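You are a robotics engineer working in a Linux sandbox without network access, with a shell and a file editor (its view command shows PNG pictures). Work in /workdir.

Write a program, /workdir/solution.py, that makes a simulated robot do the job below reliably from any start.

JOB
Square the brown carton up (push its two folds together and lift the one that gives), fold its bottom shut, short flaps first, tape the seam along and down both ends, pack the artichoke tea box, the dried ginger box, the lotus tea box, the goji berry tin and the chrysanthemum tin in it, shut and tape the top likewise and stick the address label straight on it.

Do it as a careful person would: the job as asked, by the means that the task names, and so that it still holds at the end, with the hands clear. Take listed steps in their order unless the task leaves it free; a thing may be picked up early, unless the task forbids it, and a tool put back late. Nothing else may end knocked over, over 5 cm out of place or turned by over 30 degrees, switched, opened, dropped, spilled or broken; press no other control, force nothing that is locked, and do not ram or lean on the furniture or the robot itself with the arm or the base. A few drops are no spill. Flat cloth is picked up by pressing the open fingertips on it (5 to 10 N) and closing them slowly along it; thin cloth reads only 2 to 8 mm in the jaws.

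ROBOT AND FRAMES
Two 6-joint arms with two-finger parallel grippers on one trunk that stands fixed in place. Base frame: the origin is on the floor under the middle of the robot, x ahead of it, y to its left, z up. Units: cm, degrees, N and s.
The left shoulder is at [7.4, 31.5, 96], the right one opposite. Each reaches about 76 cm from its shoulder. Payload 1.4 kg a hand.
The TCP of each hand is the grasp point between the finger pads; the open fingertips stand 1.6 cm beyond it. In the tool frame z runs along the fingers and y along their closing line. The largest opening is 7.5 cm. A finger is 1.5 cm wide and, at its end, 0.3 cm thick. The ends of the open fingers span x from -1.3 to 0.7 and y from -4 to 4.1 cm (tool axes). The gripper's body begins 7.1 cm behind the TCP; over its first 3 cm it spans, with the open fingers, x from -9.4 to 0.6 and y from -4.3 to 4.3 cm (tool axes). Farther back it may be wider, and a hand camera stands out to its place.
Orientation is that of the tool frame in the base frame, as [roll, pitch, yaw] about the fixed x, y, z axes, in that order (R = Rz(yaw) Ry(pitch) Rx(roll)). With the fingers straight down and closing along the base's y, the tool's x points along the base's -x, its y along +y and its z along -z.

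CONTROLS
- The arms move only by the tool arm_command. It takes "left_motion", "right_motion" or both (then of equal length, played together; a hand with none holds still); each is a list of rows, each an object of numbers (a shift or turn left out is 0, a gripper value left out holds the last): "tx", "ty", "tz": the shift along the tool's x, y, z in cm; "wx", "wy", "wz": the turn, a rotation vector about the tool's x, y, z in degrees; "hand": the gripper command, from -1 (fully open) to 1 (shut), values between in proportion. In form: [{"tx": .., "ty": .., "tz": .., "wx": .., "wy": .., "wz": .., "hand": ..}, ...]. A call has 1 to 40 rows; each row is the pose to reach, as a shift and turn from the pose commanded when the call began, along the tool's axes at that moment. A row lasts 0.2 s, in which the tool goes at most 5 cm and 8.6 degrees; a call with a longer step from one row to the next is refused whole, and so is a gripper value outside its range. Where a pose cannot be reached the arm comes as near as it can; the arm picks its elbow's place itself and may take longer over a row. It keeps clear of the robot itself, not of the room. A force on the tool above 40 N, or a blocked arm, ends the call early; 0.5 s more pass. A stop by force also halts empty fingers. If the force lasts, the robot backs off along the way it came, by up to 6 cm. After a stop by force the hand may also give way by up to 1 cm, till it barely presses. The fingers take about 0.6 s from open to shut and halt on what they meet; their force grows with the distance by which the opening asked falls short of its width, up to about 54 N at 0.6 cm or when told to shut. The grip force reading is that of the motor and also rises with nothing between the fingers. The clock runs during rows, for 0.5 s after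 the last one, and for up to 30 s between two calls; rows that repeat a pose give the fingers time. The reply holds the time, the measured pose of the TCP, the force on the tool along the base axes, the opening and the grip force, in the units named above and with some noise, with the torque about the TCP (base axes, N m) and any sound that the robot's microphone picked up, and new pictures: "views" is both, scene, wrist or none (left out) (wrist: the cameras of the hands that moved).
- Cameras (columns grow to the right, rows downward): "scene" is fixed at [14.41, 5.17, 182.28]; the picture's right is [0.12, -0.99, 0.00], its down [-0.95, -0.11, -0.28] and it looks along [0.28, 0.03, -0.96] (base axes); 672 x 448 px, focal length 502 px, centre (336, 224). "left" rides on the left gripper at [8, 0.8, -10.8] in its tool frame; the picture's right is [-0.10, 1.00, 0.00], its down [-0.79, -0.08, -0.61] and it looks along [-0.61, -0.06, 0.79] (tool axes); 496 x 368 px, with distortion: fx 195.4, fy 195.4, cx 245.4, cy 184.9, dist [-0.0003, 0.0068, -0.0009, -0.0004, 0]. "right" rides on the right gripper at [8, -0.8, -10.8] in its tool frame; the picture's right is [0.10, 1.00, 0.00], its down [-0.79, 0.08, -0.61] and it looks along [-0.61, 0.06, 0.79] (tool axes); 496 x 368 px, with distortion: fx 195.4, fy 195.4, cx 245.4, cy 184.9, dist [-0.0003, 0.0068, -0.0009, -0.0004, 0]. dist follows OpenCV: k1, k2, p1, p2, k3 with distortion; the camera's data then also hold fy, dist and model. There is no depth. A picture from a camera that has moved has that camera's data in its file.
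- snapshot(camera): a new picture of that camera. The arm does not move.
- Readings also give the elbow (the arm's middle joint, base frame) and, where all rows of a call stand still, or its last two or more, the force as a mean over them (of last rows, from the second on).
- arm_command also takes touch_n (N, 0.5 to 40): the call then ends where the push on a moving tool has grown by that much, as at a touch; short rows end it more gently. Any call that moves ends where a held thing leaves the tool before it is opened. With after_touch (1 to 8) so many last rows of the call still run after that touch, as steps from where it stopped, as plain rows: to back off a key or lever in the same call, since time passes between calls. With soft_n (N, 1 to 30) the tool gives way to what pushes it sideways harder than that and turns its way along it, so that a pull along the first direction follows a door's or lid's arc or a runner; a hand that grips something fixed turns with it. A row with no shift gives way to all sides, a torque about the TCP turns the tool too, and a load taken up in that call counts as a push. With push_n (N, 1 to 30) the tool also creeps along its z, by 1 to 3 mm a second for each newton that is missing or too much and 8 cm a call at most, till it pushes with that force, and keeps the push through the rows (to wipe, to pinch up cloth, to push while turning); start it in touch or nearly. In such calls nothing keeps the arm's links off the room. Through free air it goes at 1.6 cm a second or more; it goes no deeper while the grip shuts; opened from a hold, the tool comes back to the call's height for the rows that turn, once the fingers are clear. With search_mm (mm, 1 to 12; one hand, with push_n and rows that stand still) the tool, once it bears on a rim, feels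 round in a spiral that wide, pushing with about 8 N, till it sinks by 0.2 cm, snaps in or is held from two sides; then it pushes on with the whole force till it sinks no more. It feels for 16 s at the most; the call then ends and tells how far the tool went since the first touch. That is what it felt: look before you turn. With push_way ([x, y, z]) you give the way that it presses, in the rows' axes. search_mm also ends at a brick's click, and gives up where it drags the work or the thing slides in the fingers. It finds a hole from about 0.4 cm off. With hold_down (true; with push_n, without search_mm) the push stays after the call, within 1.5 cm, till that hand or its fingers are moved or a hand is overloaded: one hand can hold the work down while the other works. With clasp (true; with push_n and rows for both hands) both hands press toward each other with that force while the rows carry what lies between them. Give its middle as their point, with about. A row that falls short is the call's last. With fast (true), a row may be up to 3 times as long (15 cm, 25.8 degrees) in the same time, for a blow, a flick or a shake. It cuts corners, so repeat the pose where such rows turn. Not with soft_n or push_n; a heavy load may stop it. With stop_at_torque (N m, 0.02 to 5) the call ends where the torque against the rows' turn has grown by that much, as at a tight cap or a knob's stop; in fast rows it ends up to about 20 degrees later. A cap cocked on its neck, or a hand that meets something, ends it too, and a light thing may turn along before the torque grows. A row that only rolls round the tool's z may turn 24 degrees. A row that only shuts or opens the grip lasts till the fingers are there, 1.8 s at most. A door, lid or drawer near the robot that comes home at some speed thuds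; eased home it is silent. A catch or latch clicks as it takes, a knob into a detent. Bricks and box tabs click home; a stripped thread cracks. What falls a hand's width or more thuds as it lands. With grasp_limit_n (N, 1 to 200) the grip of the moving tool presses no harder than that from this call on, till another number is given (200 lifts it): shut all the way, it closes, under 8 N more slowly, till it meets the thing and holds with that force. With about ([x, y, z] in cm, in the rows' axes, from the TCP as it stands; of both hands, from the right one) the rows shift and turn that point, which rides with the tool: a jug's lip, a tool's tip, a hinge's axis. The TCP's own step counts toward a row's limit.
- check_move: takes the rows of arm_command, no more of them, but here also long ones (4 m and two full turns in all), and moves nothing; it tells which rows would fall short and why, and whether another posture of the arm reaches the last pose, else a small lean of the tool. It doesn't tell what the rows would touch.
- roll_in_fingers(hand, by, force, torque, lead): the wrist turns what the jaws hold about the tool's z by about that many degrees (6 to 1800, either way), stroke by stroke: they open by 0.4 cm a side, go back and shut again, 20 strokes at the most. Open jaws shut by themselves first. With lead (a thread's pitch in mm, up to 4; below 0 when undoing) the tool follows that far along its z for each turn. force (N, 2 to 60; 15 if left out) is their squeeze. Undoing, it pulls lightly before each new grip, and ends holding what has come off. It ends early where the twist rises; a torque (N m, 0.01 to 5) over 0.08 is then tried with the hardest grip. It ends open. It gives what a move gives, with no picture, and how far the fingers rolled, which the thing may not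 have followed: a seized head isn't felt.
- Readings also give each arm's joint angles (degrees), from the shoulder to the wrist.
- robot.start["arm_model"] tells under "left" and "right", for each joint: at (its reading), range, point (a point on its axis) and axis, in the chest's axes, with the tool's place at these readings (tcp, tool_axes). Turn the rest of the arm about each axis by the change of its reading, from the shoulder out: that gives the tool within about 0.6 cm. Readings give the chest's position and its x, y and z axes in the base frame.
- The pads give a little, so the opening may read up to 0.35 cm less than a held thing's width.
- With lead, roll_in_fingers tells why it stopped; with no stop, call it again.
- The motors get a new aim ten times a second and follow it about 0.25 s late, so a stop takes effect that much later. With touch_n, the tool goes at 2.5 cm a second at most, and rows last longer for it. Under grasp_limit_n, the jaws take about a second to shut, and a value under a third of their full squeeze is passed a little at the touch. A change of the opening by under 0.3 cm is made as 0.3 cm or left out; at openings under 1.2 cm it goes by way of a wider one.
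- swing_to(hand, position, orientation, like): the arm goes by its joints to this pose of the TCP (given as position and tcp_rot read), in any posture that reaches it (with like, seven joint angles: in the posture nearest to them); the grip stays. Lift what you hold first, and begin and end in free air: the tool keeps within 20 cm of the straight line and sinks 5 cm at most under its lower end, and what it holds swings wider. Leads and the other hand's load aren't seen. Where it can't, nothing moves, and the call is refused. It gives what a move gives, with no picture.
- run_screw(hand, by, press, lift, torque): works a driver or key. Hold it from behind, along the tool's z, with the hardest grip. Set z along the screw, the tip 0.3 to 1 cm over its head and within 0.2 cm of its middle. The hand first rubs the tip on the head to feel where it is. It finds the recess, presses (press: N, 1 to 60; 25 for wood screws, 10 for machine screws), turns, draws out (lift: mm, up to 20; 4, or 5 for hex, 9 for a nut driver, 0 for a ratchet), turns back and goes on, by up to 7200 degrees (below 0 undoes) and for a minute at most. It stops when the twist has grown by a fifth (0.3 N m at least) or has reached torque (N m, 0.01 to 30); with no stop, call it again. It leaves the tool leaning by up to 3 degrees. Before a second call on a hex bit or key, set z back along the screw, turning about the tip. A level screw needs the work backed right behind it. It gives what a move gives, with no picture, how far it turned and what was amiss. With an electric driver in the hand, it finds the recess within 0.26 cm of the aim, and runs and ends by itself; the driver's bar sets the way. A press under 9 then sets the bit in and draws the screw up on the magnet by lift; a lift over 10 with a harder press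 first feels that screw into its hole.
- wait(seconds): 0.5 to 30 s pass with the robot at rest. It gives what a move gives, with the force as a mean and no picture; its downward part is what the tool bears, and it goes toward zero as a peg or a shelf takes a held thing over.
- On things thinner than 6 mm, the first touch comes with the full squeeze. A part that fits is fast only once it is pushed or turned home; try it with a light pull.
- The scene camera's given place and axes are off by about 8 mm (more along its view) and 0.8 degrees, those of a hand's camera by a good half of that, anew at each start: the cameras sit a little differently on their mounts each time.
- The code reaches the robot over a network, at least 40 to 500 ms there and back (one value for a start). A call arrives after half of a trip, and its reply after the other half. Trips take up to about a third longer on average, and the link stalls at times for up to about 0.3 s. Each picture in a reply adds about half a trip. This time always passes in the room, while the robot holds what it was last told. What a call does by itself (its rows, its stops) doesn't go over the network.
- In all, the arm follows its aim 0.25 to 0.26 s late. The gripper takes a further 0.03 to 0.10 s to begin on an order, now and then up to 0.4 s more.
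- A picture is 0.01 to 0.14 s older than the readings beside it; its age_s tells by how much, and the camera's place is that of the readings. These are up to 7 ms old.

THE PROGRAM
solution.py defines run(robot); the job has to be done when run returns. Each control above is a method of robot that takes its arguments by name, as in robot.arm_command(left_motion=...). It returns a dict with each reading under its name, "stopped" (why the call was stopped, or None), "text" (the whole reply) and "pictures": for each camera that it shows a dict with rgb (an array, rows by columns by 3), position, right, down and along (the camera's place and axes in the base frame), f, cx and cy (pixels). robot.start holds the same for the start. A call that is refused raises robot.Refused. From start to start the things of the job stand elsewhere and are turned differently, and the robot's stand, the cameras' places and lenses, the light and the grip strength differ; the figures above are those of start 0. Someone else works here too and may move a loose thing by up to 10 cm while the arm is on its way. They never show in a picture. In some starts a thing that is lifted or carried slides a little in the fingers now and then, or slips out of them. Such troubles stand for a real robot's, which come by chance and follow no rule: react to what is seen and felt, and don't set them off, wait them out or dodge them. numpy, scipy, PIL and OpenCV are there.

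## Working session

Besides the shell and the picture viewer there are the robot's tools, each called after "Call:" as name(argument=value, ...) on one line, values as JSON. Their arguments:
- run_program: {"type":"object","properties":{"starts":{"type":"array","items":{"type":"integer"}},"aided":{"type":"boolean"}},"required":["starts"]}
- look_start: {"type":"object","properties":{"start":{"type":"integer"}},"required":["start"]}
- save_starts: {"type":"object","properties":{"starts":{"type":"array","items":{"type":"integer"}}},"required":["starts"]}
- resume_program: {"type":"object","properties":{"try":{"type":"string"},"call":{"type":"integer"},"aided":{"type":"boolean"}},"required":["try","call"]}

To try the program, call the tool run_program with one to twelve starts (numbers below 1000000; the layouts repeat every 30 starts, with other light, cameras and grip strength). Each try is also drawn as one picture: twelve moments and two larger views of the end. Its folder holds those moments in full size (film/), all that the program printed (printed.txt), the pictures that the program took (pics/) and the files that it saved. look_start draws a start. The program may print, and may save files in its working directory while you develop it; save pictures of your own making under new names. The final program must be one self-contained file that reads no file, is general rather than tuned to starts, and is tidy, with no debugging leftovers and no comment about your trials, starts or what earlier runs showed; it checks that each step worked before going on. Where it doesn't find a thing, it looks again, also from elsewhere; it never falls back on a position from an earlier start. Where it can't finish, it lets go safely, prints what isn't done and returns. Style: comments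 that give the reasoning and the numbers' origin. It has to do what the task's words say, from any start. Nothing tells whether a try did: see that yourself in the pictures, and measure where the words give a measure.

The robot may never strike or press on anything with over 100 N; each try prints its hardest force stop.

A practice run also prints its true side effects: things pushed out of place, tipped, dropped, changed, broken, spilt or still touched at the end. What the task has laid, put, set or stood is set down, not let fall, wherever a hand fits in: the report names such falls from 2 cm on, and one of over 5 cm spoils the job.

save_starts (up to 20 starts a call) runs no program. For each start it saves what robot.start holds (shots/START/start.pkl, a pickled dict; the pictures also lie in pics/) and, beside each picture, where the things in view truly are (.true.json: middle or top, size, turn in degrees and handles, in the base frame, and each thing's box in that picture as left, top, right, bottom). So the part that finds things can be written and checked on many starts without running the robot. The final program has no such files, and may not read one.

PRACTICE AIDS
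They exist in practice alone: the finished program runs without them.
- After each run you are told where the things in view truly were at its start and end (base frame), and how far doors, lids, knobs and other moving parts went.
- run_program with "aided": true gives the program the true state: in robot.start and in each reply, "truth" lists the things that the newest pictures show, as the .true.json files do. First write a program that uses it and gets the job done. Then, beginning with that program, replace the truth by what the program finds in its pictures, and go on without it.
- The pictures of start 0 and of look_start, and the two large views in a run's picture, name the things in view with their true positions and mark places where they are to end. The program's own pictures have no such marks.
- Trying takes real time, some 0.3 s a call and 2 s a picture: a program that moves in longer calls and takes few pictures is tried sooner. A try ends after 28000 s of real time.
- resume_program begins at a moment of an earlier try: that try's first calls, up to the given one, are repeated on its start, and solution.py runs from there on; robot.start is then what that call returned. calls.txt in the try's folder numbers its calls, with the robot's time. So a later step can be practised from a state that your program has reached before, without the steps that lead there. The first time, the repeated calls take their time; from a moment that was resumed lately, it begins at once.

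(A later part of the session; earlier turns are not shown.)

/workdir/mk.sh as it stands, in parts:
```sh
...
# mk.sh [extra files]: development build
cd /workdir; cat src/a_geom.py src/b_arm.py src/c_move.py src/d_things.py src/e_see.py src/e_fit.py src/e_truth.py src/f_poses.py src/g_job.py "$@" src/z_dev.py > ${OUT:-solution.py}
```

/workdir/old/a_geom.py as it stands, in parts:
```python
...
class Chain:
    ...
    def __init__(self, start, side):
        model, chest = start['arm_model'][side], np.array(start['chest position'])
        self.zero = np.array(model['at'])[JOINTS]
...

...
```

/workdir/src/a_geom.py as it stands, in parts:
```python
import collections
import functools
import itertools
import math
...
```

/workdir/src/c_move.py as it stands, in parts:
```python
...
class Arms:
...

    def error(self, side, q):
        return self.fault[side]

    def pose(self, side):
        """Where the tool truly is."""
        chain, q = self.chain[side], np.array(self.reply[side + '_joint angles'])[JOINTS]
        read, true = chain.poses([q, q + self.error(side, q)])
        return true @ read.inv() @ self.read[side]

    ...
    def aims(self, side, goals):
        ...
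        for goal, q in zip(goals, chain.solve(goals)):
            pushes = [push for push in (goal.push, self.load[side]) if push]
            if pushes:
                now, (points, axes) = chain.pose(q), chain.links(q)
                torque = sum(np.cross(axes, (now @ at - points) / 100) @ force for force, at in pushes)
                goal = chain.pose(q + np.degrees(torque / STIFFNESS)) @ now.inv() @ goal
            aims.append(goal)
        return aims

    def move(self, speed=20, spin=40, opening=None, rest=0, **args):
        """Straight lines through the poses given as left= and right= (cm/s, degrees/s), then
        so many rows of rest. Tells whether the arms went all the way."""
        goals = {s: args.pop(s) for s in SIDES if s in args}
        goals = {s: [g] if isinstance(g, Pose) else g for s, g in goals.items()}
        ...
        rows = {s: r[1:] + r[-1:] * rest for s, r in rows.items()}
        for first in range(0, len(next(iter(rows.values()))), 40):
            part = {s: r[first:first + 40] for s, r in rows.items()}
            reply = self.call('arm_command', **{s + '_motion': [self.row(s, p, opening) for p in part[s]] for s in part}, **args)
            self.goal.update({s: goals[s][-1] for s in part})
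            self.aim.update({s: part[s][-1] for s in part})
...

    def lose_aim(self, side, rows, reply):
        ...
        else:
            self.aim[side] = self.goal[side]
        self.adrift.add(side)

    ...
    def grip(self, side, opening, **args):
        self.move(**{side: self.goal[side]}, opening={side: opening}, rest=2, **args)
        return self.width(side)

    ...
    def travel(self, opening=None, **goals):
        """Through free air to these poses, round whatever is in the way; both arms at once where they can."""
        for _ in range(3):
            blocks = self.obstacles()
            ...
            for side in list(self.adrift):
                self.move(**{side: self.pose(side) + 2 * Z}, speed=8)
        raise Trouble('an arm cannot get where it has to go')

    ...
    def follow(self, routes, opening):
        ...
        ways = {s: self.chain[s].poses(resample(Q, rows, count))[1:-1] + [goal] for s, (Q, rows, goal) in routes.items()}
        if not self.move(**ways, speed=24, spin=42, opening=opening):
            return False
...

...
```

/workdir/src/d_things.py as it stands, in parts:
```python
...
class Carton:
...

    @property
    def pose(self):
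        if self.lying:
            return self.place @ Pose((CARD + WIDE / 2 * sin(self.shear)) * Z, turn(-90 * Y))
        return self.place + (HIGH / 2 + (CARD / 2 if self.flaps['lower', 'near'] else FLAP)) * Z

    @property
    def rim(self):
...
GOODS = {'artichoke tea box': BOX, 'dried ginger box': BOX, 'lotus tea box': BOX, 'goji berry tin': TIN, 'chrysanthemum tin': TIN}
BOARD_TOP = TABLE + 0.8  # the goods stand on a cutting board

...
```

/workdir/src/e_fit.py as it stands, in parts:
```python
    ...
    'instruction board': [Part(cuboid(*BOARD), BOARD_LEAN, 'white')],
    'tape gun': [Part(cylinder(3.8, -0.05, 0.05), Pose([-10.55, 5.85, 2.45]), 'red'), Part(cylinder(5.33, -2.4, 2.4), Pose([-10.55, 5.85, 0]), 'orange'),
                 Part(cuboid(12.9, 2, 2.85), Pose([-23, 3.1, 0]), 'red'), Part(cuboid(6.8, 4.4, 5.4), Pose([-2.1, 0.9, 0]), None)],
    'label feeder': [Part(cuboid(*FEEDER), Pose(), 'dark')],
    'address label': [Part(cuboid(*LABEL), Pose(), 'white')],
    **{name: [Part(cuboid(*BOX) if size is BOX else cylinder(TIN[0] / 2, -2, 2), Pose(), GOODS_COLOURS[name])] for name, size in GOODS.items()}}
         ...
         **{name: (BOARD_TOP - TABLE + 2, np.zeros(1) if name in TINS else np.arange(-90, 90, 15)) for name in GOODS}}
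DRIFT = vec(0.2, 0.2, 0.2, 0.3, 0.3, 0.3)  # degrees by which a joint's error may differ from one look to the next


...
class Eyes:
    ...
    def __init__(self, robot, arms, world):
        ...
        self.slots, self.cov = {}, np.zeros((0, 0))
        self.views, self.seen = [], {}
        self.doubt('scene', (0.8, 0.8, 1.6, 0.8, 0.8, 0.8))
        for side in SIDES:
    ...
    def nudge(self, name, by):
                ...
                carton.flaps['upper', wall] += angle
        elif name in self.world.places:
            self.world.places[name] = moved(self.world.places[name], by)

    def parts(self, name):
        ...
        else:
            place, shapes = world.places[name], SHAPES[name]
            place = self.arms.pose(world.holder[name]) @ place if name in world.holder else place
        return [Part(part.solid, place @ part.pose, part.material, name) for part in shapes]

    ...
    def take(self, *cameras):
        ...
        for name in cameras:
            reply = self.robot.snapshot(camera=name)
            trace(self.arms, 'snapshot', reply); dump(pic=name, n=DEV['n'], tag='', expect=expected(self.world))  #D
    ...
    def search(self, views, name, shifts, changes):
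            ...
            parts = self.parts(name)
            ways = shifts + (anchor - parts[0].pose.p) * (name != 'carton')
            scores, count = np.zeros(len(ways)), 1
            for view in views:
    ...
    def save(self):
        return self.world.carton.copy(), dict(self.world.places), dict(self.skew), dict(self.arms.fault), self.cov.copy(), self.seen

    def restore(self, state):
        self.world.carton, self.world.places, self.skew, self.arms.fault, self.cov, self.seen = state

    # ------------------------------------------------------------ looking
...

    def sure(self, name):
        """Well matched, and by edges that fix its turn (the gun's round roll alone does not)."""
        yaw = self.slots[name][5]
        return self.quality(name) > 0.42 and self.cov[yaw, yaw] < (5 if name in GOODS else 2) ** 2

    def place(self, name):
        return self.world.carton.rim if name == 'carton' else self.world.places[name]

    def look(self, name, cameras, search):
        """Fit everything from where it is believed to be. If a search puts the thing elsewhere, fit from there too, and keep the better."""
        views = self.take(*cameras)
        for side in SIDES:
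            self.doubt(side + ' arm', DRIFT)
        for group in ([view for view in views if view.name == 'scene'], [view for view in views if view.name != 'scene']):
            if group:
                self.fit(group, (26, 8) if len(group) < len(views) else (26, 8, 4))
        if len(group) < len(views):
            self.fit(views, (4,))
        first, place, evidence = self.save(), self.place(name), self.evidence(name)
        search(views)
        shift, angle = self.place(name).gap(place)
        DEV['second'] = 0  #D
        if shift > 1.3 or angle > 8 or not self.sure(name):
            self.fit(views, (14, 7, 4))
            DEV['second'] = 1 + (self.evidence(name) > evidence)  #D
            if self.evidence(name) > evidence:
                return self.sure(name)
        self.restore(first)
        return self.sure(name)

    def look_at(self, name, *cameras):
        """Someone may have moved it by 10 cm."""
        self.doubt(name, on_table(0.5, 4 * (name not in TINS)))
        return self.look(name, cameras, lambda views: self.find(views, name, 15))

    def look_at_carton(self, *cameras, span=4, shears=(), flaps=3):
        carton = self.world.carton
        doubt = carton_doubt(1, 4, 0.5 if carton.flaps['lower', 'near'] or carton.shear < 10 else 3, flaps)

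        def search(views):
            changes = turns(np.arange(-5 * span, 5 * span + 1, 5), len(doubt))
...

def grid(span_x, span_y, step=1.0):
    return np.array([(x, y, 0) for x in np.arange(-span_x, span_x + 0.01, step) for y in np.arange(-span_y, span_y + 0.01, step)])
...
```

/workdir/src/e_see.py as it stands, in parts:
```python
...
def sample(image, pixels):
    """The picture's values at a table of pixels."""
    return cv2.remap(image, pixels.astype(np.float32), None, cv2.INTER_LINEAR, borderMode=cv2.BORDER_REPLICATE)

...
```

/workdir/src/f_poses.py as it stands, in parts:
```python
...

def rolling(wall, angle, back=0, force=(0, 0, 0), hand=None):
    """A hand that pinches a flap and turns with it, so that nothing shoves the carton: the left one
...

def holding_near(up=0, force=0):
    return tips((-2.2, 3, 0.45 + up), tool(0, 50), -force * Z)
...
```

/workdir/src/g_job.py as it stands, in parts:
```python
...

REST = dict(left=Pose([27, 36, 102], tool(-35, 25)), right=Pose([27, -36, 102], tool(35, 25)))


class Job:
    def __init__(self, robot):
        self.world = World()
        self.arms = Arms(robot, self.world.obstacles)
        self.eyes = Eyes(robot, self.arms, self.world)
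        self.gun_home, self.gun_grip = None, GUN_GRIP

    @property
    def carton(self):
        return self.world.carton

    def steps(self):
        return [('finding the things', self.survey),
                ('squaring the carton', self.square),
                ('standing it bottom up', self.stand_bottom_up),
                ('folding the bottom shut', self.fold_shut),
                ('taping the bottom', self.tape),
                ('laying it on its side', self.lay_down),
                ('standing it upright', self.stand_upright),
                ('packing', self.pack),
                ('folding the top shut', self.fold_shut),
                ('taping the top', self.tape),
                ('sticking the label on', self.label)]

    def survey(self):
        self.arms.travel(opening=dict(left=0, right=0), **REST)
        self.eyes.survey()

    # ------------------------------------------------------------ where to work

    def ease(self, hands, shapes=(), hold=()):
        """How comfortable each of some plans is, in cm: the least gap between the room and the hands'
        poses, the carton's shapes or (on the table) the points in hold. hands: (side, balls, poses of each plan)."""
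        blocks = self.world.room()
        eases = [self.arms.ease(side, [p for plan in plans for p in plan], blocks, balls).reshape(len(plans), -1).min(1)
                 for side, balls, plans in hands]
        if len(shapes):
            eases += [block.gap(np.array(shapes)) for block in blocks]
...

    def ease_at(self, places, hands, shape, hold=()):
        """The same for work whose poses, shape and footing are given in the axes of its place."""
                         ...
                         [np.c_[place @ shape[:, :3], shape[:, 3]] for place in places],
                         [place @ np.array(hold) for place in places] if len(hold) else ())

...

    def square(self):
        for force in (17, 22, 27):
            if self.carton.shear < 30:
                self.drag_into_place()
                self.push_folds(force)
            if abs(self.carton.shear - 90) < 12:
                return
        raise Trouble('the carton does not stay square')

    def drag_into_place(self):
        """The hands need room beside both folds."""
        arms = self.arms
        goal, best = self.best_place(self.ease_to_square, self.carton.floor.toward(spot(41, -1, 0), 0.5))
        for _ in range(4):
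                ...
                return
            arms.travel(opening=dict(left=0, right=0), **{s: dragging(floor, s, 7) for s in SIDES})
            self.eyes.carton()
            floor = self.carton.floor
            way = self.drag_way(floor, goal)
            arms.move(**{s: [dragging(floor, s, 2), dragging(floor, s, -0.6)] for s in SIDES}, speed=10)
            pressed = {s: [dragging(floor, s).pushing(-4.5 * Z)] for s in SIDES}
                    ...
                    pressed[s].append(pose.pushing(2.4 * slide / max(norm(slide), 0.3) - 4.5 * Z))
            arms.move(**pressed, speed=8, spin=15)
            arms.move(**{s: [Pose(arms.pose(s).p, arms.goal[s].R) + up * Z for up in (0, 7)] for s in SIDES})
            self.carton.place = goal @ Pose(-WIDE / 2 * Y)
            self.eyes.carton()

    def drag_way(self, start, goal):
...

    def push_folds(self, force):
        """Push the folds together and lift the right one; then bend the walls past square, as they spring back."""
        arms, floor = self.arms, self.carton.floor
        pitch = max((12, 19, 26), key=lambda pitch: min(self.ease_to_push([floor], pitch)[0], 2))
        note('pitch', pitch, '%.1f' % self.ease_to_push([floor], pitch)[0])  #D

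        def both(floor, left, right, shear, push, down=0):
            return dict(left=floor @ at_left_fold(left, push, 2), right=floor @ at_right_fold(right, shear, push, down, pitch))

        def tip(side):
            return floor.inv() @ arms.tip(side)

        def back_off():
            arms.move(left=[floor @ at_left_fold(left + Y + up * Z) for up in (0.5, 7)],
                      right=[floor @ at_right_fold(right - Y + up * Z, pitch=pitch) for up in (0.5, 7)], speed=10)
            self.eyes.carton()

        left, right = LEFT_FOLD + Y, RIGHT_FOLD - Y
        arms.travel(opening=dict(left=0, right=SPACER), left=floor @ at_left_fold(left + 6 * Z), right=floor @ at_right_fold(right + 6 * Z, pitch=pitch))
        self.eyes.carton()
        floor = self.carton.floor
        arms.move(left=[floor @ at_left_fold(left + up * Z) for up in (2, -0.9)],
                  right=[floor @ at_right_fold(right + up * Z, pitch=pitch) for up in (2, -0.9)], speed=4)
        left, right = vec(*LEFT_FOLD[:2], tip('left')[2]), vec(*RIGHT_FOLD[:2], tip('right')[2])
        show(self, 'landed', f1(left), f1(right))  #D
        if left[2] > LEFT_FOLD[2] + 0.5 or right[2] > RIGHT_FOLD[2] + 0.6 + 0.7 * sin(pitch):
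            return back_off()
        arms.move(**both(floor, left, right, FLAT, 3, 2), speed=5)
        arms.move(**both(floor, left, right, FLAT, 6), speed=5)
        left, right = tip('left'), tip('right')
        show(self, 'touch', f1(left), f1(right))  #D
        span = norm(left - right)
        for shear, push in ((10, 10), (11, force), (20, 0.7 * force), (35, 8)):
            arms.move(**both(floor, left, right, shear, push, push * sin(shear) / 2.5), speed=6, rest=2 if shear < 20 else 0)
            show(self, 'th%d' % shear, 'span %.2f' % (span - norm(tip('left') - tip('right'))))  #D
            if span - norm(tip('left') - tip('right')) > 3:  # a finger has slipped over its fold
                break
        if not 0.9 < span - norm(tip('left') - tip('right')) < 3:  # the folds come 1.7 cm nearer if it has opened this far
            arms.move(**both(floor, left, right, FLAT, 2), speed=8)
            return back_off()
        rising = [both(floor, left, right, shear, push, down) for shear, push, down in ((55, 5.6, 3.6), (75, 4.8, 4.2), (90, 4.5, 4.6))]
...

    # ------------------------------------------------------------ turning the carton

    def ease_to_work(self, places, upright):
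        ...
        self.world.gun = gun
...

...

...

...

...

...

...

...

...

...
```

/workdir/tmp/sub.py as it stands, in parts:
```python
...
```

View /workdir/tmp/a.png

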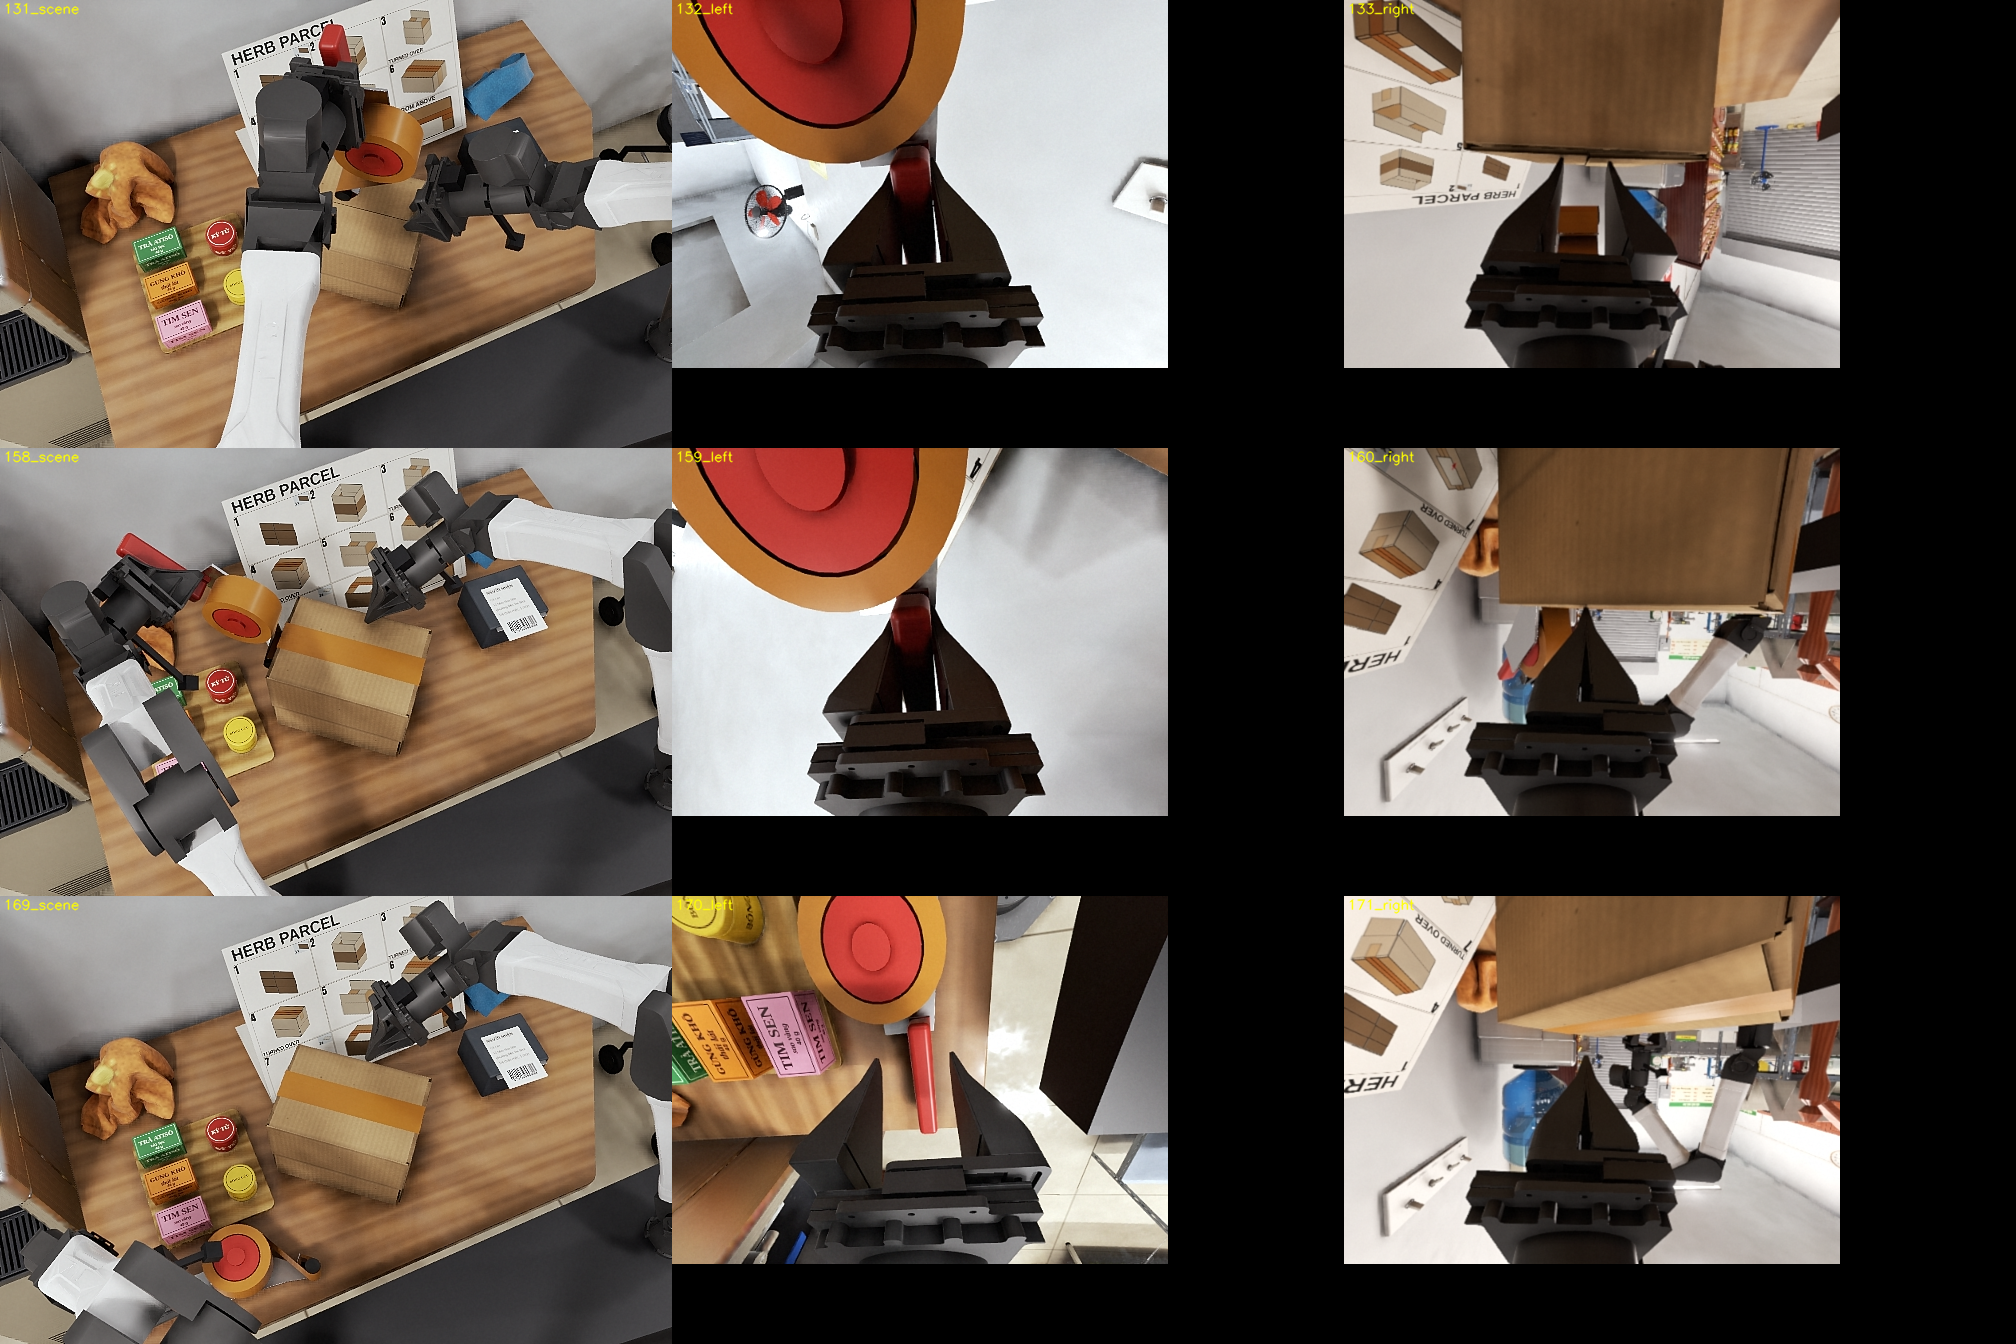

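```bash
cd /workdir; cp -r src old/src_ctx10; python3 - <<'E'
exec(open('/workdir/tmp/sub.py').read())
sub('c_move.py',
("""    def error(self, side, q):
        return self.fault[side]

""",""),
("q + self.error(side, q)])","q + self.fault[side]])"),
("""            pushes = [push for push in (goal.push, self.load[side]) if push]
            if pushes:
                now, (points, axes) = chain.pose(q), chain.links(q)
                torque = sum(np.cross(axes, (now @ at - points) / 100) @ force for force, at in pushes)
                goal = chain.pose(q + np.degrees(torque / STIFFNESS)) @ now.inv() @ goal
            aims.append(goal)
""","""            now, bend = chain.pose(q), -self.fault[side]
            for force, at in filter(None, (goal.push, self.load[side])):
                points, axes = chain.links(q)
                bend = bend + np.degrees(np.cross(axes, (now @ at - points) / 100) @ force / STIFFNESS)
            aims.append(chain.pose(q + bend) @ now.inv() @ goal)
"""),
("""    def move(self, speed=20, spin=40, opening=None, rest=0, **args):
        \"\"\"Straight lines through the poses given as left= and right= (cm/s, degrees/s), then
        so many rows of rest. Tells whether the arms went all the way.\"\"\"
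""","""    def move(self, **args):
        if not self.try_move(**args):
            raise Trouble('an arm was held up')

    def try_move(self, speed=20, spin=40, opening=None, late=False, rest=0, **args):
        \"\"\"Straight lines through the poses given as left= and right= (cm/s, degrees/s), then so many rows of
        rest. The fingers take their opening at once, or late. Tells whether the arms went all the way.\"\"\"
"""),
("""        for first in range(0, len(next(iter(rows.values()))), 40):
            part = {s: r[first:first + 40] for s, r in rows.items()}
            reply = self.call('arm_command', **{s + '_motion': [self.row(s, p, opening) for p in part[s]] for s in part}, **args)
""","""        count = len(next(iter(rows.values())))
        for first in range(0, count, 40):
            part = {s: r[first:first + 40] for s, r in rows.items()}
            reply = self.call('arm_command', **{s + '_motion': [self.row(s, pose, None if late and k < count - 3 else opening)
                                                                for k, pose in enumerate(part[s], first)] for s in part}, **args)
"""),
("            self.aim[side] = self.goal[side]\n","            self.aim[side] = self.read[side]\n"),
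("""        self.move(**{side: self.goal[side]}, opening={side: opening}, rest=2, **args)""",
 """        self.try_move(**{side: self.goal[side]}, opening={side: opening}, rest=2, **args)"""),
("""                self.move(**{side: self.pose(side) + 2 * Z}, speed=8)""","""                self.try_move(**{side: self.pose(side) + 2 * Z}, speed=8)"""),
("if not self.move(**ways, speed=24, spin=42, opening=opening):","if not self.try_move(**ways, speed=24, spin=42, opening=opening, late=True):"),
("""        \"\"\"Through free air to these poses, round whatever is in the way; both arms at once where they can.\"\"\"""",
 """        \"\"\"Through free air to these poses, round whatever is in the way; both arms at once where they can.
        The fingers move only at the end, lest they shut on something in passing.\"\"\""""))
E
```

```text
(no output)
```

```bash
cd /workdir; python3 - <<'E'
exec(open('/workdir/tmp/sub.py').read())
sub('e_see.py',
("""    return cv2.remap(image, pixels""","""    if not pixels.size:
        return np.zeros(pixels.shape[:2] + image.shape[2:])
    return cv2.remap(image, pixels"""))
sub('e_fit.py',
("DRIFT = vec(0.2, 0.2, 0.2, 0.3, 0.3, 0.3)  # degrees by which a joint's error may differ from one look to the next\n",
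 "SLIDE = vec(0.5, 0.1, 0.5, 1, 3, 1)  # how a thing may sit in the fingers: their pads fix three of its six freedoms\n"),
("        self.views, self.seen = [], {}\n","        self.views, self.seen, self.postures = [], {}, {}\n"),
("""        elif name in self.world.places:
""","""        elif name in self.world.holder:
            self.world.places[name] = moved(Pose(), by) @ self.world.places[name]
        elif name in self.world.places:
"""),
("""            place, shapes = world.places[name], SHAPES[name]
            place = self.arms.pose(world.holder[name]) @ place if name in world.holder else place
""","""            place, shapes = self.place(name), SHAPES[name]
"""),
("(name != 'carton')\n","(name != 'carton' and name not in self.world.holder)\n"),
("""        return self.world.carton.copy(), dict(self.world.places), dict(self.skew), dict(self.arms.fault), self.cov.copy(), self.seen

    def restore(self, state):
        self.world.carton, self.world.places, self.skew, self.arms.fault, self.cov, self.seen = state
""","""        return copy.deepcopy((self.world.carton, self.world.places, self.skew, self.arms.fault, self.slots, self.cov, self.seen))

    def restore(self, state):
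        self.world.carton, self.world.places, self.skew, self.arms.fault, self.slots, self.cov, self.seen = copy.deepcopy(state)
"""))
sub('a_geom.py',("import collections\n","import collections\nimport copy\n"))
between('e_fit.py',"    def sure(self, name):","def grid(",'''    def sure(self, name):
        """Well matched, and by edges that fix its turn (the gun's round roll alone does not)."""
        yaw = self.slots[name][5]
        return self.quality(name) > 0.42 and self.cov[yaw, yaw] < (5 if name in GOODS else 2) ** 2

    def place(self, name):
        place, holder = self.world.places[name], self.world.holder.get(name)
        return self.arms.pose(holder) @ place if holder else place

    def look(self, name, cameras, searches, enough, refine=None):
        """Fit everything from where it is believed to be. Unless the thing then matches well enough,
        start again after each search, and keep the best."""
        views = self.take(*cameras)
        for side in SIDES:  # the joints' errors change with the posture, by up to 0.6 degrees
            posture = np.array(self.arms.reply[side + '_joint angles'])
            self.doubt(side + ' arm', np.full(6, min(0.6, 0.1 + norm(posture - self.postures.get(side, posture)) / 150)))
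            self.postures[side] = posture
        before, results = self.save(), []
        for search in (None, *searches):
            if search:
                self.restore(before)
                search(views)
            # The scene camera goes first: it errs least, and brings the hands' cameras within reach of the right edges.
            self.fit([view for view in views if view.name == 'scene'] or views, (26, 8))
            self.fit(views, (26, 8, 4))
            if refine:
                refine(views)
            results.append((self.evidence(name), len(results), self.save()))
            if self.quality(name) > enough:
                break
        self.restore(max(results)[2])
        DEV['second'] = '%d/%d' % (max(results)[1], len(results))  #D
        return self.sure(name)

    def look_at(self, name, *cameras, within=15):
        """Someone may have moved it by 10 cm."""
        self.doubt(name, on_table(0.5, 4 * (name not in TINS)))
        return self.look(name, cameras, [lambda views: self.find(views, name, within)], 0.8)

    def look_at_held(self, name, *cameras):
        slides = np.array([(x, 0, z, 0, angle, 0) for x in range(-3, 4) for z in (-1, 0, 1) for angle in range(-24, 25, 8)], float)
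        self.doubt(name, SLIDE, anew=True)
        return self.look(name, cameras, [lambda views: self.search(views, name, np.zeros((1, 3)), slides)], 0.6)

    def look_at_carton(self, *cameras, others=(), scan=()):
        """others: the other states that it may be in. scan: the flaps that may stand at any angle."""
        def search(guess, views):
            self.world.carton = guess.copy()
            self.search(views, 'carton', grid(11, 11), turns(range(-30, 31, 5), 11))

        carton = self.world.carton
        self.doubt('carton', carton_doubt(1, 4, 0.5 if carton.taped else 3, [4 * (carton.flaps['upper', wall] != 90) for wall in OUT]), anew=True)
        searches = [functools.partial(search, guess) for guess in (carton.copy(), *others)]
        return self.look('carton', cameras or CAMERAS, searches, 0.6, scan and functools.partial(self.scan_flaps, scan))

    def scan_flaps(self, walls, views):
        def score(wall, angle):
            flaps['upper', wall], total = angle, 0
            for view in views:
                outline = Outline(view, self.camera(view), self.parts('carton'))
                offsets, strengths = outline.match(view, 6)
                total += (np.minimum((strengths * np.exp(-(offsets / 3.5) ** 2)).max(1) / 0.35, 1) - 0.45) @ np.where(outline.inner, 0.3, 1)
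            return total

        flaps, changed = self.world.carton.flaps, np.zeros(4)
        for wall in walls:
            was = flaps['upper', wall]
            flaps['upper', wall] = max((was, *range(-16, 90, 8)), key=lambda angle: score(wall, angle) + 2 * (angle == was))
            changed[list(OUT).index(wall)] = flaps['upper', wall] != was
        if changed.any():
            self.doubt('carton', carton_doubt(0.3, 1, 0, 5 * changed))
            self.fit(views, (8, 4))

    def shows(self, material, points, normal):
        """How much points on a surface look like a material in the last pictures; NaN where none shows them well."""
        like = np.full(len(points), np.nan)
        for view in self.views:
            camera = self.camera(view)
            pixels, rays = view.project(camera, points), camera.p - points
            shown = (view.inside(pixels) & view.free(pixels) & (rays @ normal > 0.25 * np.linalg.norm(rays, axis=1))
                     & (entries(self.everything(view), camera.p, points + 0.3 * normal).min(1) > 1))
            like = np.fmax(like, np.where(shown, sample(view.map(material), pixels[None])[0], np.nan))
        return like


''')
sub('d_things.py',
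("""    @property
    def pose(self):
        if self.lying:""","""    @property
    def taped(self):
        return 90 in self.flaps.values()

    @property
    def pose(self):
        if self.lying:"""))
E
cat > src/e_truth.py <<'E'


# ---------------- development layer: logs against the truth, resume ----------------
import json, time, os, pickle, base64, zlib, builtins
np.set_printoptions(suppress=True, linewidth=200)
_LOG = open('log.txt', 'w'); _DAT = open('dat.jsonl', 'w')
DEV = dict(n=0, T={}, new={}, pic=0, second='')
def note(*a):
    _LOG.write(' '.join(map(str, a)) + '\n'); _LOG.flush()
def f1(v): return '(' + ' '.join('%.1f' % x for x in v) + ')'
def dump(**kw):
    _DAT.write(json.dumps(kw, default=lambda a: a.tolist()) + '\n'); _DAT.flush()
def trace(arms, control, r):
    DEV['n'] += 1
    new = {t['name'].replace('brown carton ', ''): t for t in r.get('truth', [])}
    DEV['new'] = dict(DEV['new'] if control == 'snapshot' else {}, **new); DEV['T'].update(new)
    extra = [l[:260] for l in r['text'].split('\n') if l and not l.startswith(('left_', 'right_', 'chest', 'clock', 'left joints', 'right joints', 'stopped')) and 'stops so far' not in l]
    if control != 'snapshot' and (extra or r['stopped']): note('   >>', DEV['n'], (r['stopped'] or '')[:200], *extra)
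    dump(n=DEV['n'], control=control, r={k: v for k, v in r.items() if k not in ('pictures', 'text', 'arm_model')})
def flaps():
    return ' '.join('%s=%.0f' % (''.join(w[0] for w in n.split()), t['now']) for n, t in DEV['T'].items() if 'now' in t and (n == 'back wall' and abs(t['now'] - 90) > 4 or 'flap' in n and abs(t['now']) > 5 and abs(t['now'] - 90) > 1.5))
def carton_truth(c):
    T = DEV['T']; t = T['brown carton']; c = c.copy(); second = c.flaps['lower', 'near'] > 45
    yaw = yaw_of(c.place) + wrap(t['yaw'] + 90 - yaw_of(c.place), 180); R = turn(yaw * Z)
    for n in ('left wall', 'right wall', 'back wall'):
        if n in DEV['new'] or n in T and n == 'back wall': c.shear = 180 - T[n]['now'] if n == 'back wall' else T[n]['now']; break
    if second: c.shear = 90
    p = vec(*t['centre']) + R @ (-7.5 * cos(c.shear) * Y + (0 if c.lying else (-1 if second else 1) * (7.5 * sin(c.shear) + .175)) * X)
    c.place = spot(*p[:2], yaw)
    for wall, n in dict(left='left', right='right', near='back' if second else 'front', far='front' if second else 'back').items():
        k = '%s %s flap' % (n, 'top' if second else 'bottom')
        if k in T: c.flaps['upper', wall] = T[k]['now']
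    return c
def thing_truth(name):
    t = DEV['T'].get({'tape gun': 'red tape gun'}.get(name, name))
    return t and Pose(t['centre'], turn(t['yaw'] * Z)) @ {'tape gun': Pose([14.1, -4.9, 0]), 'address label': Pose(R=turn(90 * Z))}.get(name, Pose())
def off_truth(k):
    if 'brown carton' not in DEV['T']: return ''
    t = carton_truth(k).place
    return 'D%s t%.0f' % (f1([*(k.place.inv() @ t.p)[:2], wrap(yaw_of(t) - yaw_of(k.place))]), DEV['T']['brown carton']['tilt'])
def show(job, tag, *more):
    a, o = job.arms, '%d %s' % (DEV['n'], tag)
    for h in SIDES:
        e = a.tip(h) - a.goal[h] @ TIP
        if a.goal[h].gap(REST[h])[0] > 1: o += ' |%s%s' % (h[0], f1(job.carton.place.R.T @ e)) + (' w%.2f' % a.width(h) if .1 < a.width(h) < 7.3 else '')
    o += ' ' + off_truth(job.carton)
    for m in more:
        if m in DEV['T']: t = DEV['T'][m]; o += ' %s y%.0f t%.0f' % (f1(job.carton.place.inv() @ vec(*t['centre'])), wrap(t['yaw'] - yaw_of(job.carton.place) - 90, 180), t['tilt'])
    note(o, flaps(), *[m for m in more if m not in DEV['T']])
def show_look(job, name):
    e, c = job.eyes, job.carton; o = '%d  see %s q%.2f/%d %s' % (DEV['n'], name[:6], e.quality(name), e.seen.get(name, (0, 0))[1], DEV['second'] if DEV['second'] != '0/1' else '')
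    if name == 'carton':
        o += ' %s sh%.0f f%s %s %s' % (f1([*c.place.p[:2], yaw_of(c.place)]), c.shear, str([round(c.flaps['upper', w]) for w in OUT]).replace(', ', ','), off_truth(c), flaps())
    elif name in job.world.holder: g = job.world.places[name] @ job.grips[name]; o += ' slid' + f1([*g.p, *turn_of(g.R)])
    else:
        p, t = e.place(name), thing_truth(name); o += ' ' + f1([*p.p, yaw_of(p)]) + (' D' + f1([*(t.p - p.p), wrap(yaw_of(t) - yaw_of(p), 180) * (name not in TINS)]) if t else '')
    note(o)
def film(job, *cams):
    for c in cams or ['scene']:
        trace(job.arms, 'snapshot', job.arms.robot.snapshot(camera=c)); dump(pic=c, n=DEV['n'], tag='film', expect=expected(job.world))
def expected(w):
    w = w.carton; return w and dict(p=w.place.p, yaw=yaw_of(w.place), lying=w.lying, shear=w.shear, flaps=list(w.flaps.values()))
def fake(robot): return hasattr(type(robot), 'FAKE')
E
```

```text
(no output)
```

```bash
cd /workdir; cat > tmp/k1.py <<'E'
import os,pickle,numpy as np
os.chdir('/workdir/tmp/fk')
exec(''.join(open('/workdir/src/'+f).read() for f in ('a_geom.py','b_arm.py','c_move.py','d_things.py','f_poses.py')))
st=pickle.load(open('/workdir/shots/29/start.pkl','rb')); K={s:Chain(st,s) for s in SIDES}
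def rl(wall,angle,y,pitch,hand=None,op=CARD,r=5.7):
    hand=angle if hand is None else hand
    face=on_flap(wall,angle,r,CARD/2+.3*sin(angle-hand))
    return tips(face-op/2*flap_normal(wall,hand)+y*Y,turn(hand*np.cross(OUT[wall],Z))@tool(90,pitch))
for place in (spot(42,3,-42),spot(37,3,-40),spot(44,4,-40)):
  for up in (0,1):
    c=Carton(place,False,90); c.flaps['lower','near']=90*up; rim=c.rim; c.set_flaps(88,'left','right'); P=c.plates()
    o=''
    for y,pitch in ((-8.9,52),(-7.8,54),(-7.8,60),(-7.8,66),(-8,72)):
        ps=[rim@rl('near',a,y,pitch) for a in (0,40,50,55,60)]; Q=K['right'].solve(ps); B=K['right'].body(Q,hand_balls(CARD))[:,4:]
        pf=[rim@rl('far',a,y,pitch) for a in (0,40,60)]+[rim@rl('far',90,y,pitch,0,3.2)]; Qf=K['right'].solve(pf); Bf=K['right'].body(Qf,hand_balls(CARD))[:,4:]
        o+=' | p%d far%s m%.0f/%.0f'%(pitch,P['upper','far'].gap(B)[2:].round(1),K['right'].margin(Q).min(),K['right'].margin(Qf).min())+' z%.0f'%min((B[...,2]-B[...,3]).min(),(Bf[...,2]-Bf[...,3]).min())
    print(place.p[0],up,o)
E
python3 tmp/k1.py
```

```text
42.0 0  | p52 far[-1.  -1.2 -0.7] m31/31 z92 | p54 far[-1.1 -1.4 -0.8] m33/32 z91 | p60 far[-1.  -1.2 -0.8] m34/26 z89 | p66 far[-0.1 -0.2 -0.1] m28/22 z88 | p72 far[1.2 1.1 1.1] m22/17 z86
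42.0 1  | p52 far[-1.  -1.2 -0.7] m31/27 z84 | p54 far[-1.1 -1.4 -0.8] m33/28 z84 | p60 far[-1.  -1.2 -0.8] m29/19 z82 | p66 far[-0.1 -0.2 -0.1] m17/8 z80 | p72 far[1.2 1.1 1.1] m4/-3 z78
37.0 0  | p52 far[-1.  -1.2 -0.7] m32/26 z92 | p54 far[-1.1 -1.4 -0.8] m31/26 z91 | p60 far[-1.  -1.2 -0.8] m25/20 z89 | p66 far[-0.1 -0.2 -0.1] m19/15 z88 | p72 far[1.2 1.1 1.1] m14/11 z86
37.0 1  | p52 far[-1.  -1.2 -0.7] m26/20 z84 | p54 far[-1.1 -1.4 -0.8] m26/21 z84 | p60 far[-1.  -1.2 -0.8] m20/16 z82 | p66 far[-0.1 -0.2 -0.1] m10/3 z80 | p72 far[1.2 1.1 1.1] m-4/-10 z78
44.0 0  | p52 far[-1.  -1.2 -0.7] m29/34 z92 | p54 far[-1.1 -1.4 -0.8] m31/35 z91 | p60 far[-1.  -1.2 -0.8] m35/30 z89 | p66 far[-0.1 -0.2 -0.1] m35/26 z88 | p72 far[1.2 1.1 1.1] m29/22 z86
44.0 1  | p52 far[-1.  -1.2 -0.7] m29/30 z84 | p54 far[-1.1 -1.4 -0.8] m31/30 z84 | p60 far[-1.  -1.2 -0.8] m35/20 z82 | p66 far[-0.1 -0.2 -0.1] m22/10 z80 | p72 far[1.2 1.1 1.1] m10/0 z78
```

```bash
cd /workdir; python3 - <<'E'
exec(open('/workdir/tmp/sub.py').read())
between('f_poses.py',"def rolling(","def holding_near(",'''def rolling(wall, angle, back=0, force=(0, 0, 0), hand=None, opening=CARD):
    """A hand that pinches a flap and turns with it, so that nothing shoves the carton: the left one for the
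    short flaps, the right one from the end for the long flaps (low for the near one, to pass the end of the
    far one). If it turns less than the flap (hand), it is open and only its outer finger bears on the flap."""
    hand = angle if hand is None else hand
    if wall in ('near', 'far'):
        upright, along = tool(90, 66 if wall == 'near' else 55), -(8 + back / 2) * Y
    else:
        upright, along = tool(0, 33), (1 - back / 2) * X
    face = on_flap(wall, angle, 5.7 + back, CARD / 2 + 0.3 * sin(angle - hand))
    return tips(face - opening / 2 * flap_normal(wall, hand) + along, turn(hand * np.cross(OUT[wall], Z)) @ upright, force)


def pressing(wall, angle=90, force=0):
    return rolling(wall, angle, 0, -force * flap_normal(wall, angle), 0, BOTH)


''')
between('g_job.py',"REST = dict(","    # ------------------------------------------------------------ where to work",'''REST = dict(left=Pose([27, 36, 102], tool(-35, 25)), right=Pose([27, -36, 102], tool(35, 25)))
LOOKOUTS = [REST, dict(left=Pose([22, 48, 104], tool(-45, 25)), right=Pose([22, -48, 104], tool(45, 25))),
            dict(left=Pose([34, 30, 104], tool(0, 15)), right=Pose([34, -24, 104], tool(0, 25)))]
SHUT = dict(left=0, right=0)
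ATTEMPTS = 5


class Job:
    """Each step starts from what was last seen, so that it can be taken up again after a mishap."""

    def __init__(self, robot):
        self.world = World()
        self.arms = Arms(robot, self.world.obstacles)
        self.eyes = Eyes(robot, self.arms, self.world)
        self.homes = {}  # where each thing was picked up
        self.grips = {}  #D
        self.packed = []
        self.maybe = []  # the other states that the carton may be in if a step goes wrong
        self.flaps_held = False

    @property
    def carton(self):
        return self.world.carton

    def steps(self):
        return [('finding the things', self.survey),
                ('squaring the carton', self.square),
                ('standing it bottom up', self.stand_bottom_up),
                ('folding the bottom shut', self.fold_shut),
                ('taping the bottom', self.tape),
                ('laying it on its side', self.lay_down),
                ('standing it upright', self.stand_upright),
                ('packing', self.pack),
                ('folding the top shut', self.fold_shut),
                ('taping the top', self.tape),
                ('sticking the label on', self.label)]

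    def attempt(self, step):
        for tries in range(ATTEMPTS):
            try:
                if tries:
                    self.let_go()
                    self.take_stock()
                step()
                self.maybe = []
                return
            except Trouble as trouble:
                note('TROUBLE', trouble); film(self)  #D
                if tries == ATTEMPTS - 1:
                    raise

    # ------------------------------------------------------------ looking

    def survey(self):
        for poses in LOOKOUTS:
            self.arms.travel(SHUT, **poses)
            before = self.eyes.save()
            missing = self.eyes.survey()
            note('missing', missing)  #D
            if not missing:
                for name in ('carton', *LOOSE): show_look(self, name)  #D
                return
            self.eyes.restore(before)
        raise Trouble('cannot find the ' + ', '.join(missing))

    def take_stock(self):
        if self.carton:
            for poses in LOOKOUTS:
                self.arms.travel(SHUT, **poses)
                found = self.eyes.look_at_carton(others=self.maybe, scan=() if self.carton.lying else OUT)
                show_look(self, 'carton')  #D
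                if found:
                    return
            raise Trouble('cannot find the carton')

    def see(self, *cameras, **doubts):
        found = self.eyes.look_at_carton(*cameras, **doubts)
        show_look(self, 'carton')  #D
        if not found:
            raise Trouble('the carton is not as expected')

    def approach(self, opening=None, scan=(), **goals):
        """Go to poses near the carton and look at it from there."""
        place = self.carton.place
        self.arms.travel(opening, **goals)
        self.see(scan=scan)
        far, round_ = place.gap(self.carton.place)
        if far > 3 or round_ > 12:
            raise Trouble('the carton has moved')

    def reach_for(self, name, side, opening, choose_grip, back):
        """Bring the open hand near a thing, again if that has been moved meanwhile. Gives the grip, in the thing's axes."""
        for _ in range(4):
            place, grip = self.world.places[name], choose_grip()
            self.arms.travel({side: opening}, **{side: place @ (grip + back)})
            found = self.eyes.look_at(name, 'scene', side)
            show_look(self, name)  #D
            if not found:
                self.seek(name)
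            elif (place @ grip).gap(self.world.places[name] @ grip)[0] < 2 and place.gap(self.world.places[name])[1] < 12 + 180 * (name in TINS):
                return grip
        raise Trouble('the %s does not stay in place' % name)

    def seek(self, name):
        for poses in LOOKOUTS:
            self.arms.travel(**poses)
            found = self.eyes.look_at(name, *CAMERAS, within=200)
            show_look(self, name)  #D
            if found:
                return
        raise Trouble('cannot find the ' + name)

    def viewpoint(self, side, point, normal):
        """A comfortable pose from which a hand's camera looks squarely at a point, past its fingers."""
        arms, mount = self.arms, self.eyes.mount[side]
        poses, merits = [], []
        for _ in range(500):
            way = unit(normal + 0.5 * Z + arms.dice.normal(0, 0.4, 3))
            eye = point + arms.dice.uniform(17, 28) * way
            R = tool(heading(point - eye) + arms.dice.uniform(-45, 45), arms.dice.uniform(0, 55), arms.dice.uniform(-15, 15))
            pose = Pose(eye - R @ mount.p, R)
            across, down, ahead = (pose @ mount).inv() @ point
            if abs(across) < 0.9 * ahead and -0.65 * ahead < down < 0.5 * abs(across) - 0.2 * ahead:
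                poses.append(pose)
                merits.append(way @ normal - pose.gap(arms.goal[side])[0] / 150)
        eases = arms.ease(side, poses, self.world.obstacles(), hand_balls(arms.width(side)))
        note('place view ease %.1f' % eases[int(np.argmax(np.minimum(eases, 3) + merits))])  #D
        return poses[int(np.argmax(np.minimum(eases, 3) + merits))]

    # ------------------------------------------------------------ holding and letting go

    def hold(self, name, side, grip, balls):
        place, home = self.world.places[name], self.homes.get(name)
        if not home or home.gap(place)[0] > 3:
            self.homes[name] = place
        self.grips[name] = grip  #D
        self.world.places[name], self.world.holder[name] = grip.inv(), side
        self.eyes.doubt(name, SLIDE, anew=True)
        self.arms.held[side] = np.c_[grip.inv() @ balls[:, :3], balls[:, 3]]

    def release(self, name, place):
        side = self.world.holder.pop(name)
        self.world.places[name] = place
        self.eyes.doubt(name, on_table(1, 8 * (name not in TINS), 0.3 * (name in GOODS)), anew=True)
        self.arms.load[side], self.arms.held[side] = None, np.zeros((0, 4))

    def check_held(self, name):
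        if self.arms.width(self.world.holder[name]) < GRIPPED[name] - 1:
            self.release(name, self.homes[name])
            raise Trouble('the %s has slipped out' % name)

    def put_back(self, name):
        arms, side = self.arms, self.world.holder[name]
        home = self.homes[name] @ self.world.places[name].inv()
        arms.travel(**{side: home + 8 * Z})
        arms.try_move(**{side: [home + 2.5 * Z, home]}, speed=7)
        self.release(name, self.homes[name])
        arms.try_move(**{side: home}, speed=4)
        arms.grip(side, min(GRIPPED[name] + 2.6, 7.5), grasp_limit_n=200)
        arms.try_move(**{side: home + 9 * Z}, speed=12)

    def let_go(self):
        """Draw both hands back from whatever they touch, and put back what they hold."""
        arms, holder = self.arms, self.world.holder
        self.flaps_held = False
        for side in SIDES:
            pose = arms.pose(side)
            if side not in holder.values() and 0.1 < arms.width(side) < 1:
                arms.try_move(**{side: pose}, opening={side: 2}, rest=2)
            if pose.gap(REST[side])[0] > 5:
                pose = pose @ Pose(-3.5 * Z * (side not in holder.values()))
                arms.try_move(**{side: [pose + 0.5 * Z, pose + 6 * Z]}, speed=8)
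        for name in list(holder):
            self.check_held(name)
            self.put_back(name)
        arms.travel(SHUT, **REST)

''')
sub('d_things.py',("BOARD_TOP = TABLE","GRIPPED = {'tape gun': 2.2, 'address label': 0, **{name: size[1] for name, size in GOODS.items()}}  # the opening that holds each\nBOARD_TOP = TABLE"))
sub('g_job.py',
("def ease(self, hands, shapes=(), hold=()):","def ease(self, hands, shapes=(), hold=(), without=()):"),
("        blocks = self.world.room()\n","        blocks = self.world.room(without)\n"),
("def ease_at(self, places, hands, shape, hold=()):","def ease_at(self, places, hands, shape, hold=(), without=()):"),
("if len(hold) else ())","if len(hold) else (), without)"),
("""            arms.travel(opening=dict(left=0, right=0), **{s: dragging(floor, s, 7) for s in SIDES})
            self.eyes.carton()
""","""            self.approach(SHUT, **{s: dragging(floor, s, 7) for s in SIDES})
"""),
("arms.move(**{s: [dragging(floor, s, 2)","arms.try_move(**{s: [dragging(floor, s, 2)"),
("arms.move(**pressed, speed=8, spin=15)","arms.try_move(**pressed, speed=8, spin=15)"),
("""            self.carton.place = goal @ Pose(-WIDE / 2 * Y)
            self.eyes.carton()
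""","""            self.carton.place = goal @ Pose(-WIDE / 2 * Y)
            self.see()
"""))
between('g_job.py',"    def square(self):","    def drag_into_place(self):",'''    def square(self):
        for force in (17, 22, 27):
            if self.carton.shear < 8:
                self.drag_into_place()
            if abs(self.carton.shear - 90) > 12:
                self.push_folds(force)
            if abs(self.carton.shear - 90) < 12:
                return
        raise Trouble('the carton does not stay square')

''')
between('g_job.py',"    def push_folds(self, force):","    # ------------------------------------------------------------ turning the carton",'''    def push_folds(self, force):
        """Push the folds together and lift the right one; then bend the walls past square, as they spring back."""
        arms, floor, start = self.arms, self.carton.floor, self.carton.shear if self.carton.shear > 8 else FLAT
        pitch = max((12, 19, 26), key=lambda pitch: min(self.ease_to_push([floor], pitch)[0], 2))
        note('pitch', pitch, '%.1f' % self.ease_to_push([floor], pitch)[0])  #D

        def both(left, right, shear, push, down=0):
            return dict(left=floor @ at_left_fold(left, push, 2), right=floor @ at_right_fold(right, shear, push, down, pitch))

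        def beside(left, right, *ups):
            return dict(left=[floor @ at_left_fold(left + Y + up * Z) for up in ups],
                        right=[floor @ at_right_fold(right - Y + up * Z, start, pitch=pitch) for up in ups])

        def tips_at():
            return [floor.inv() @ arms.tip(side) for side in SIDES]

        def back_off():
            arms.move(**beside(left, right, 0.5, 7), speed=10)
            self.see(others=self.maybe)

        left, right = LEFT_FOLD, RIGHT_FOLD
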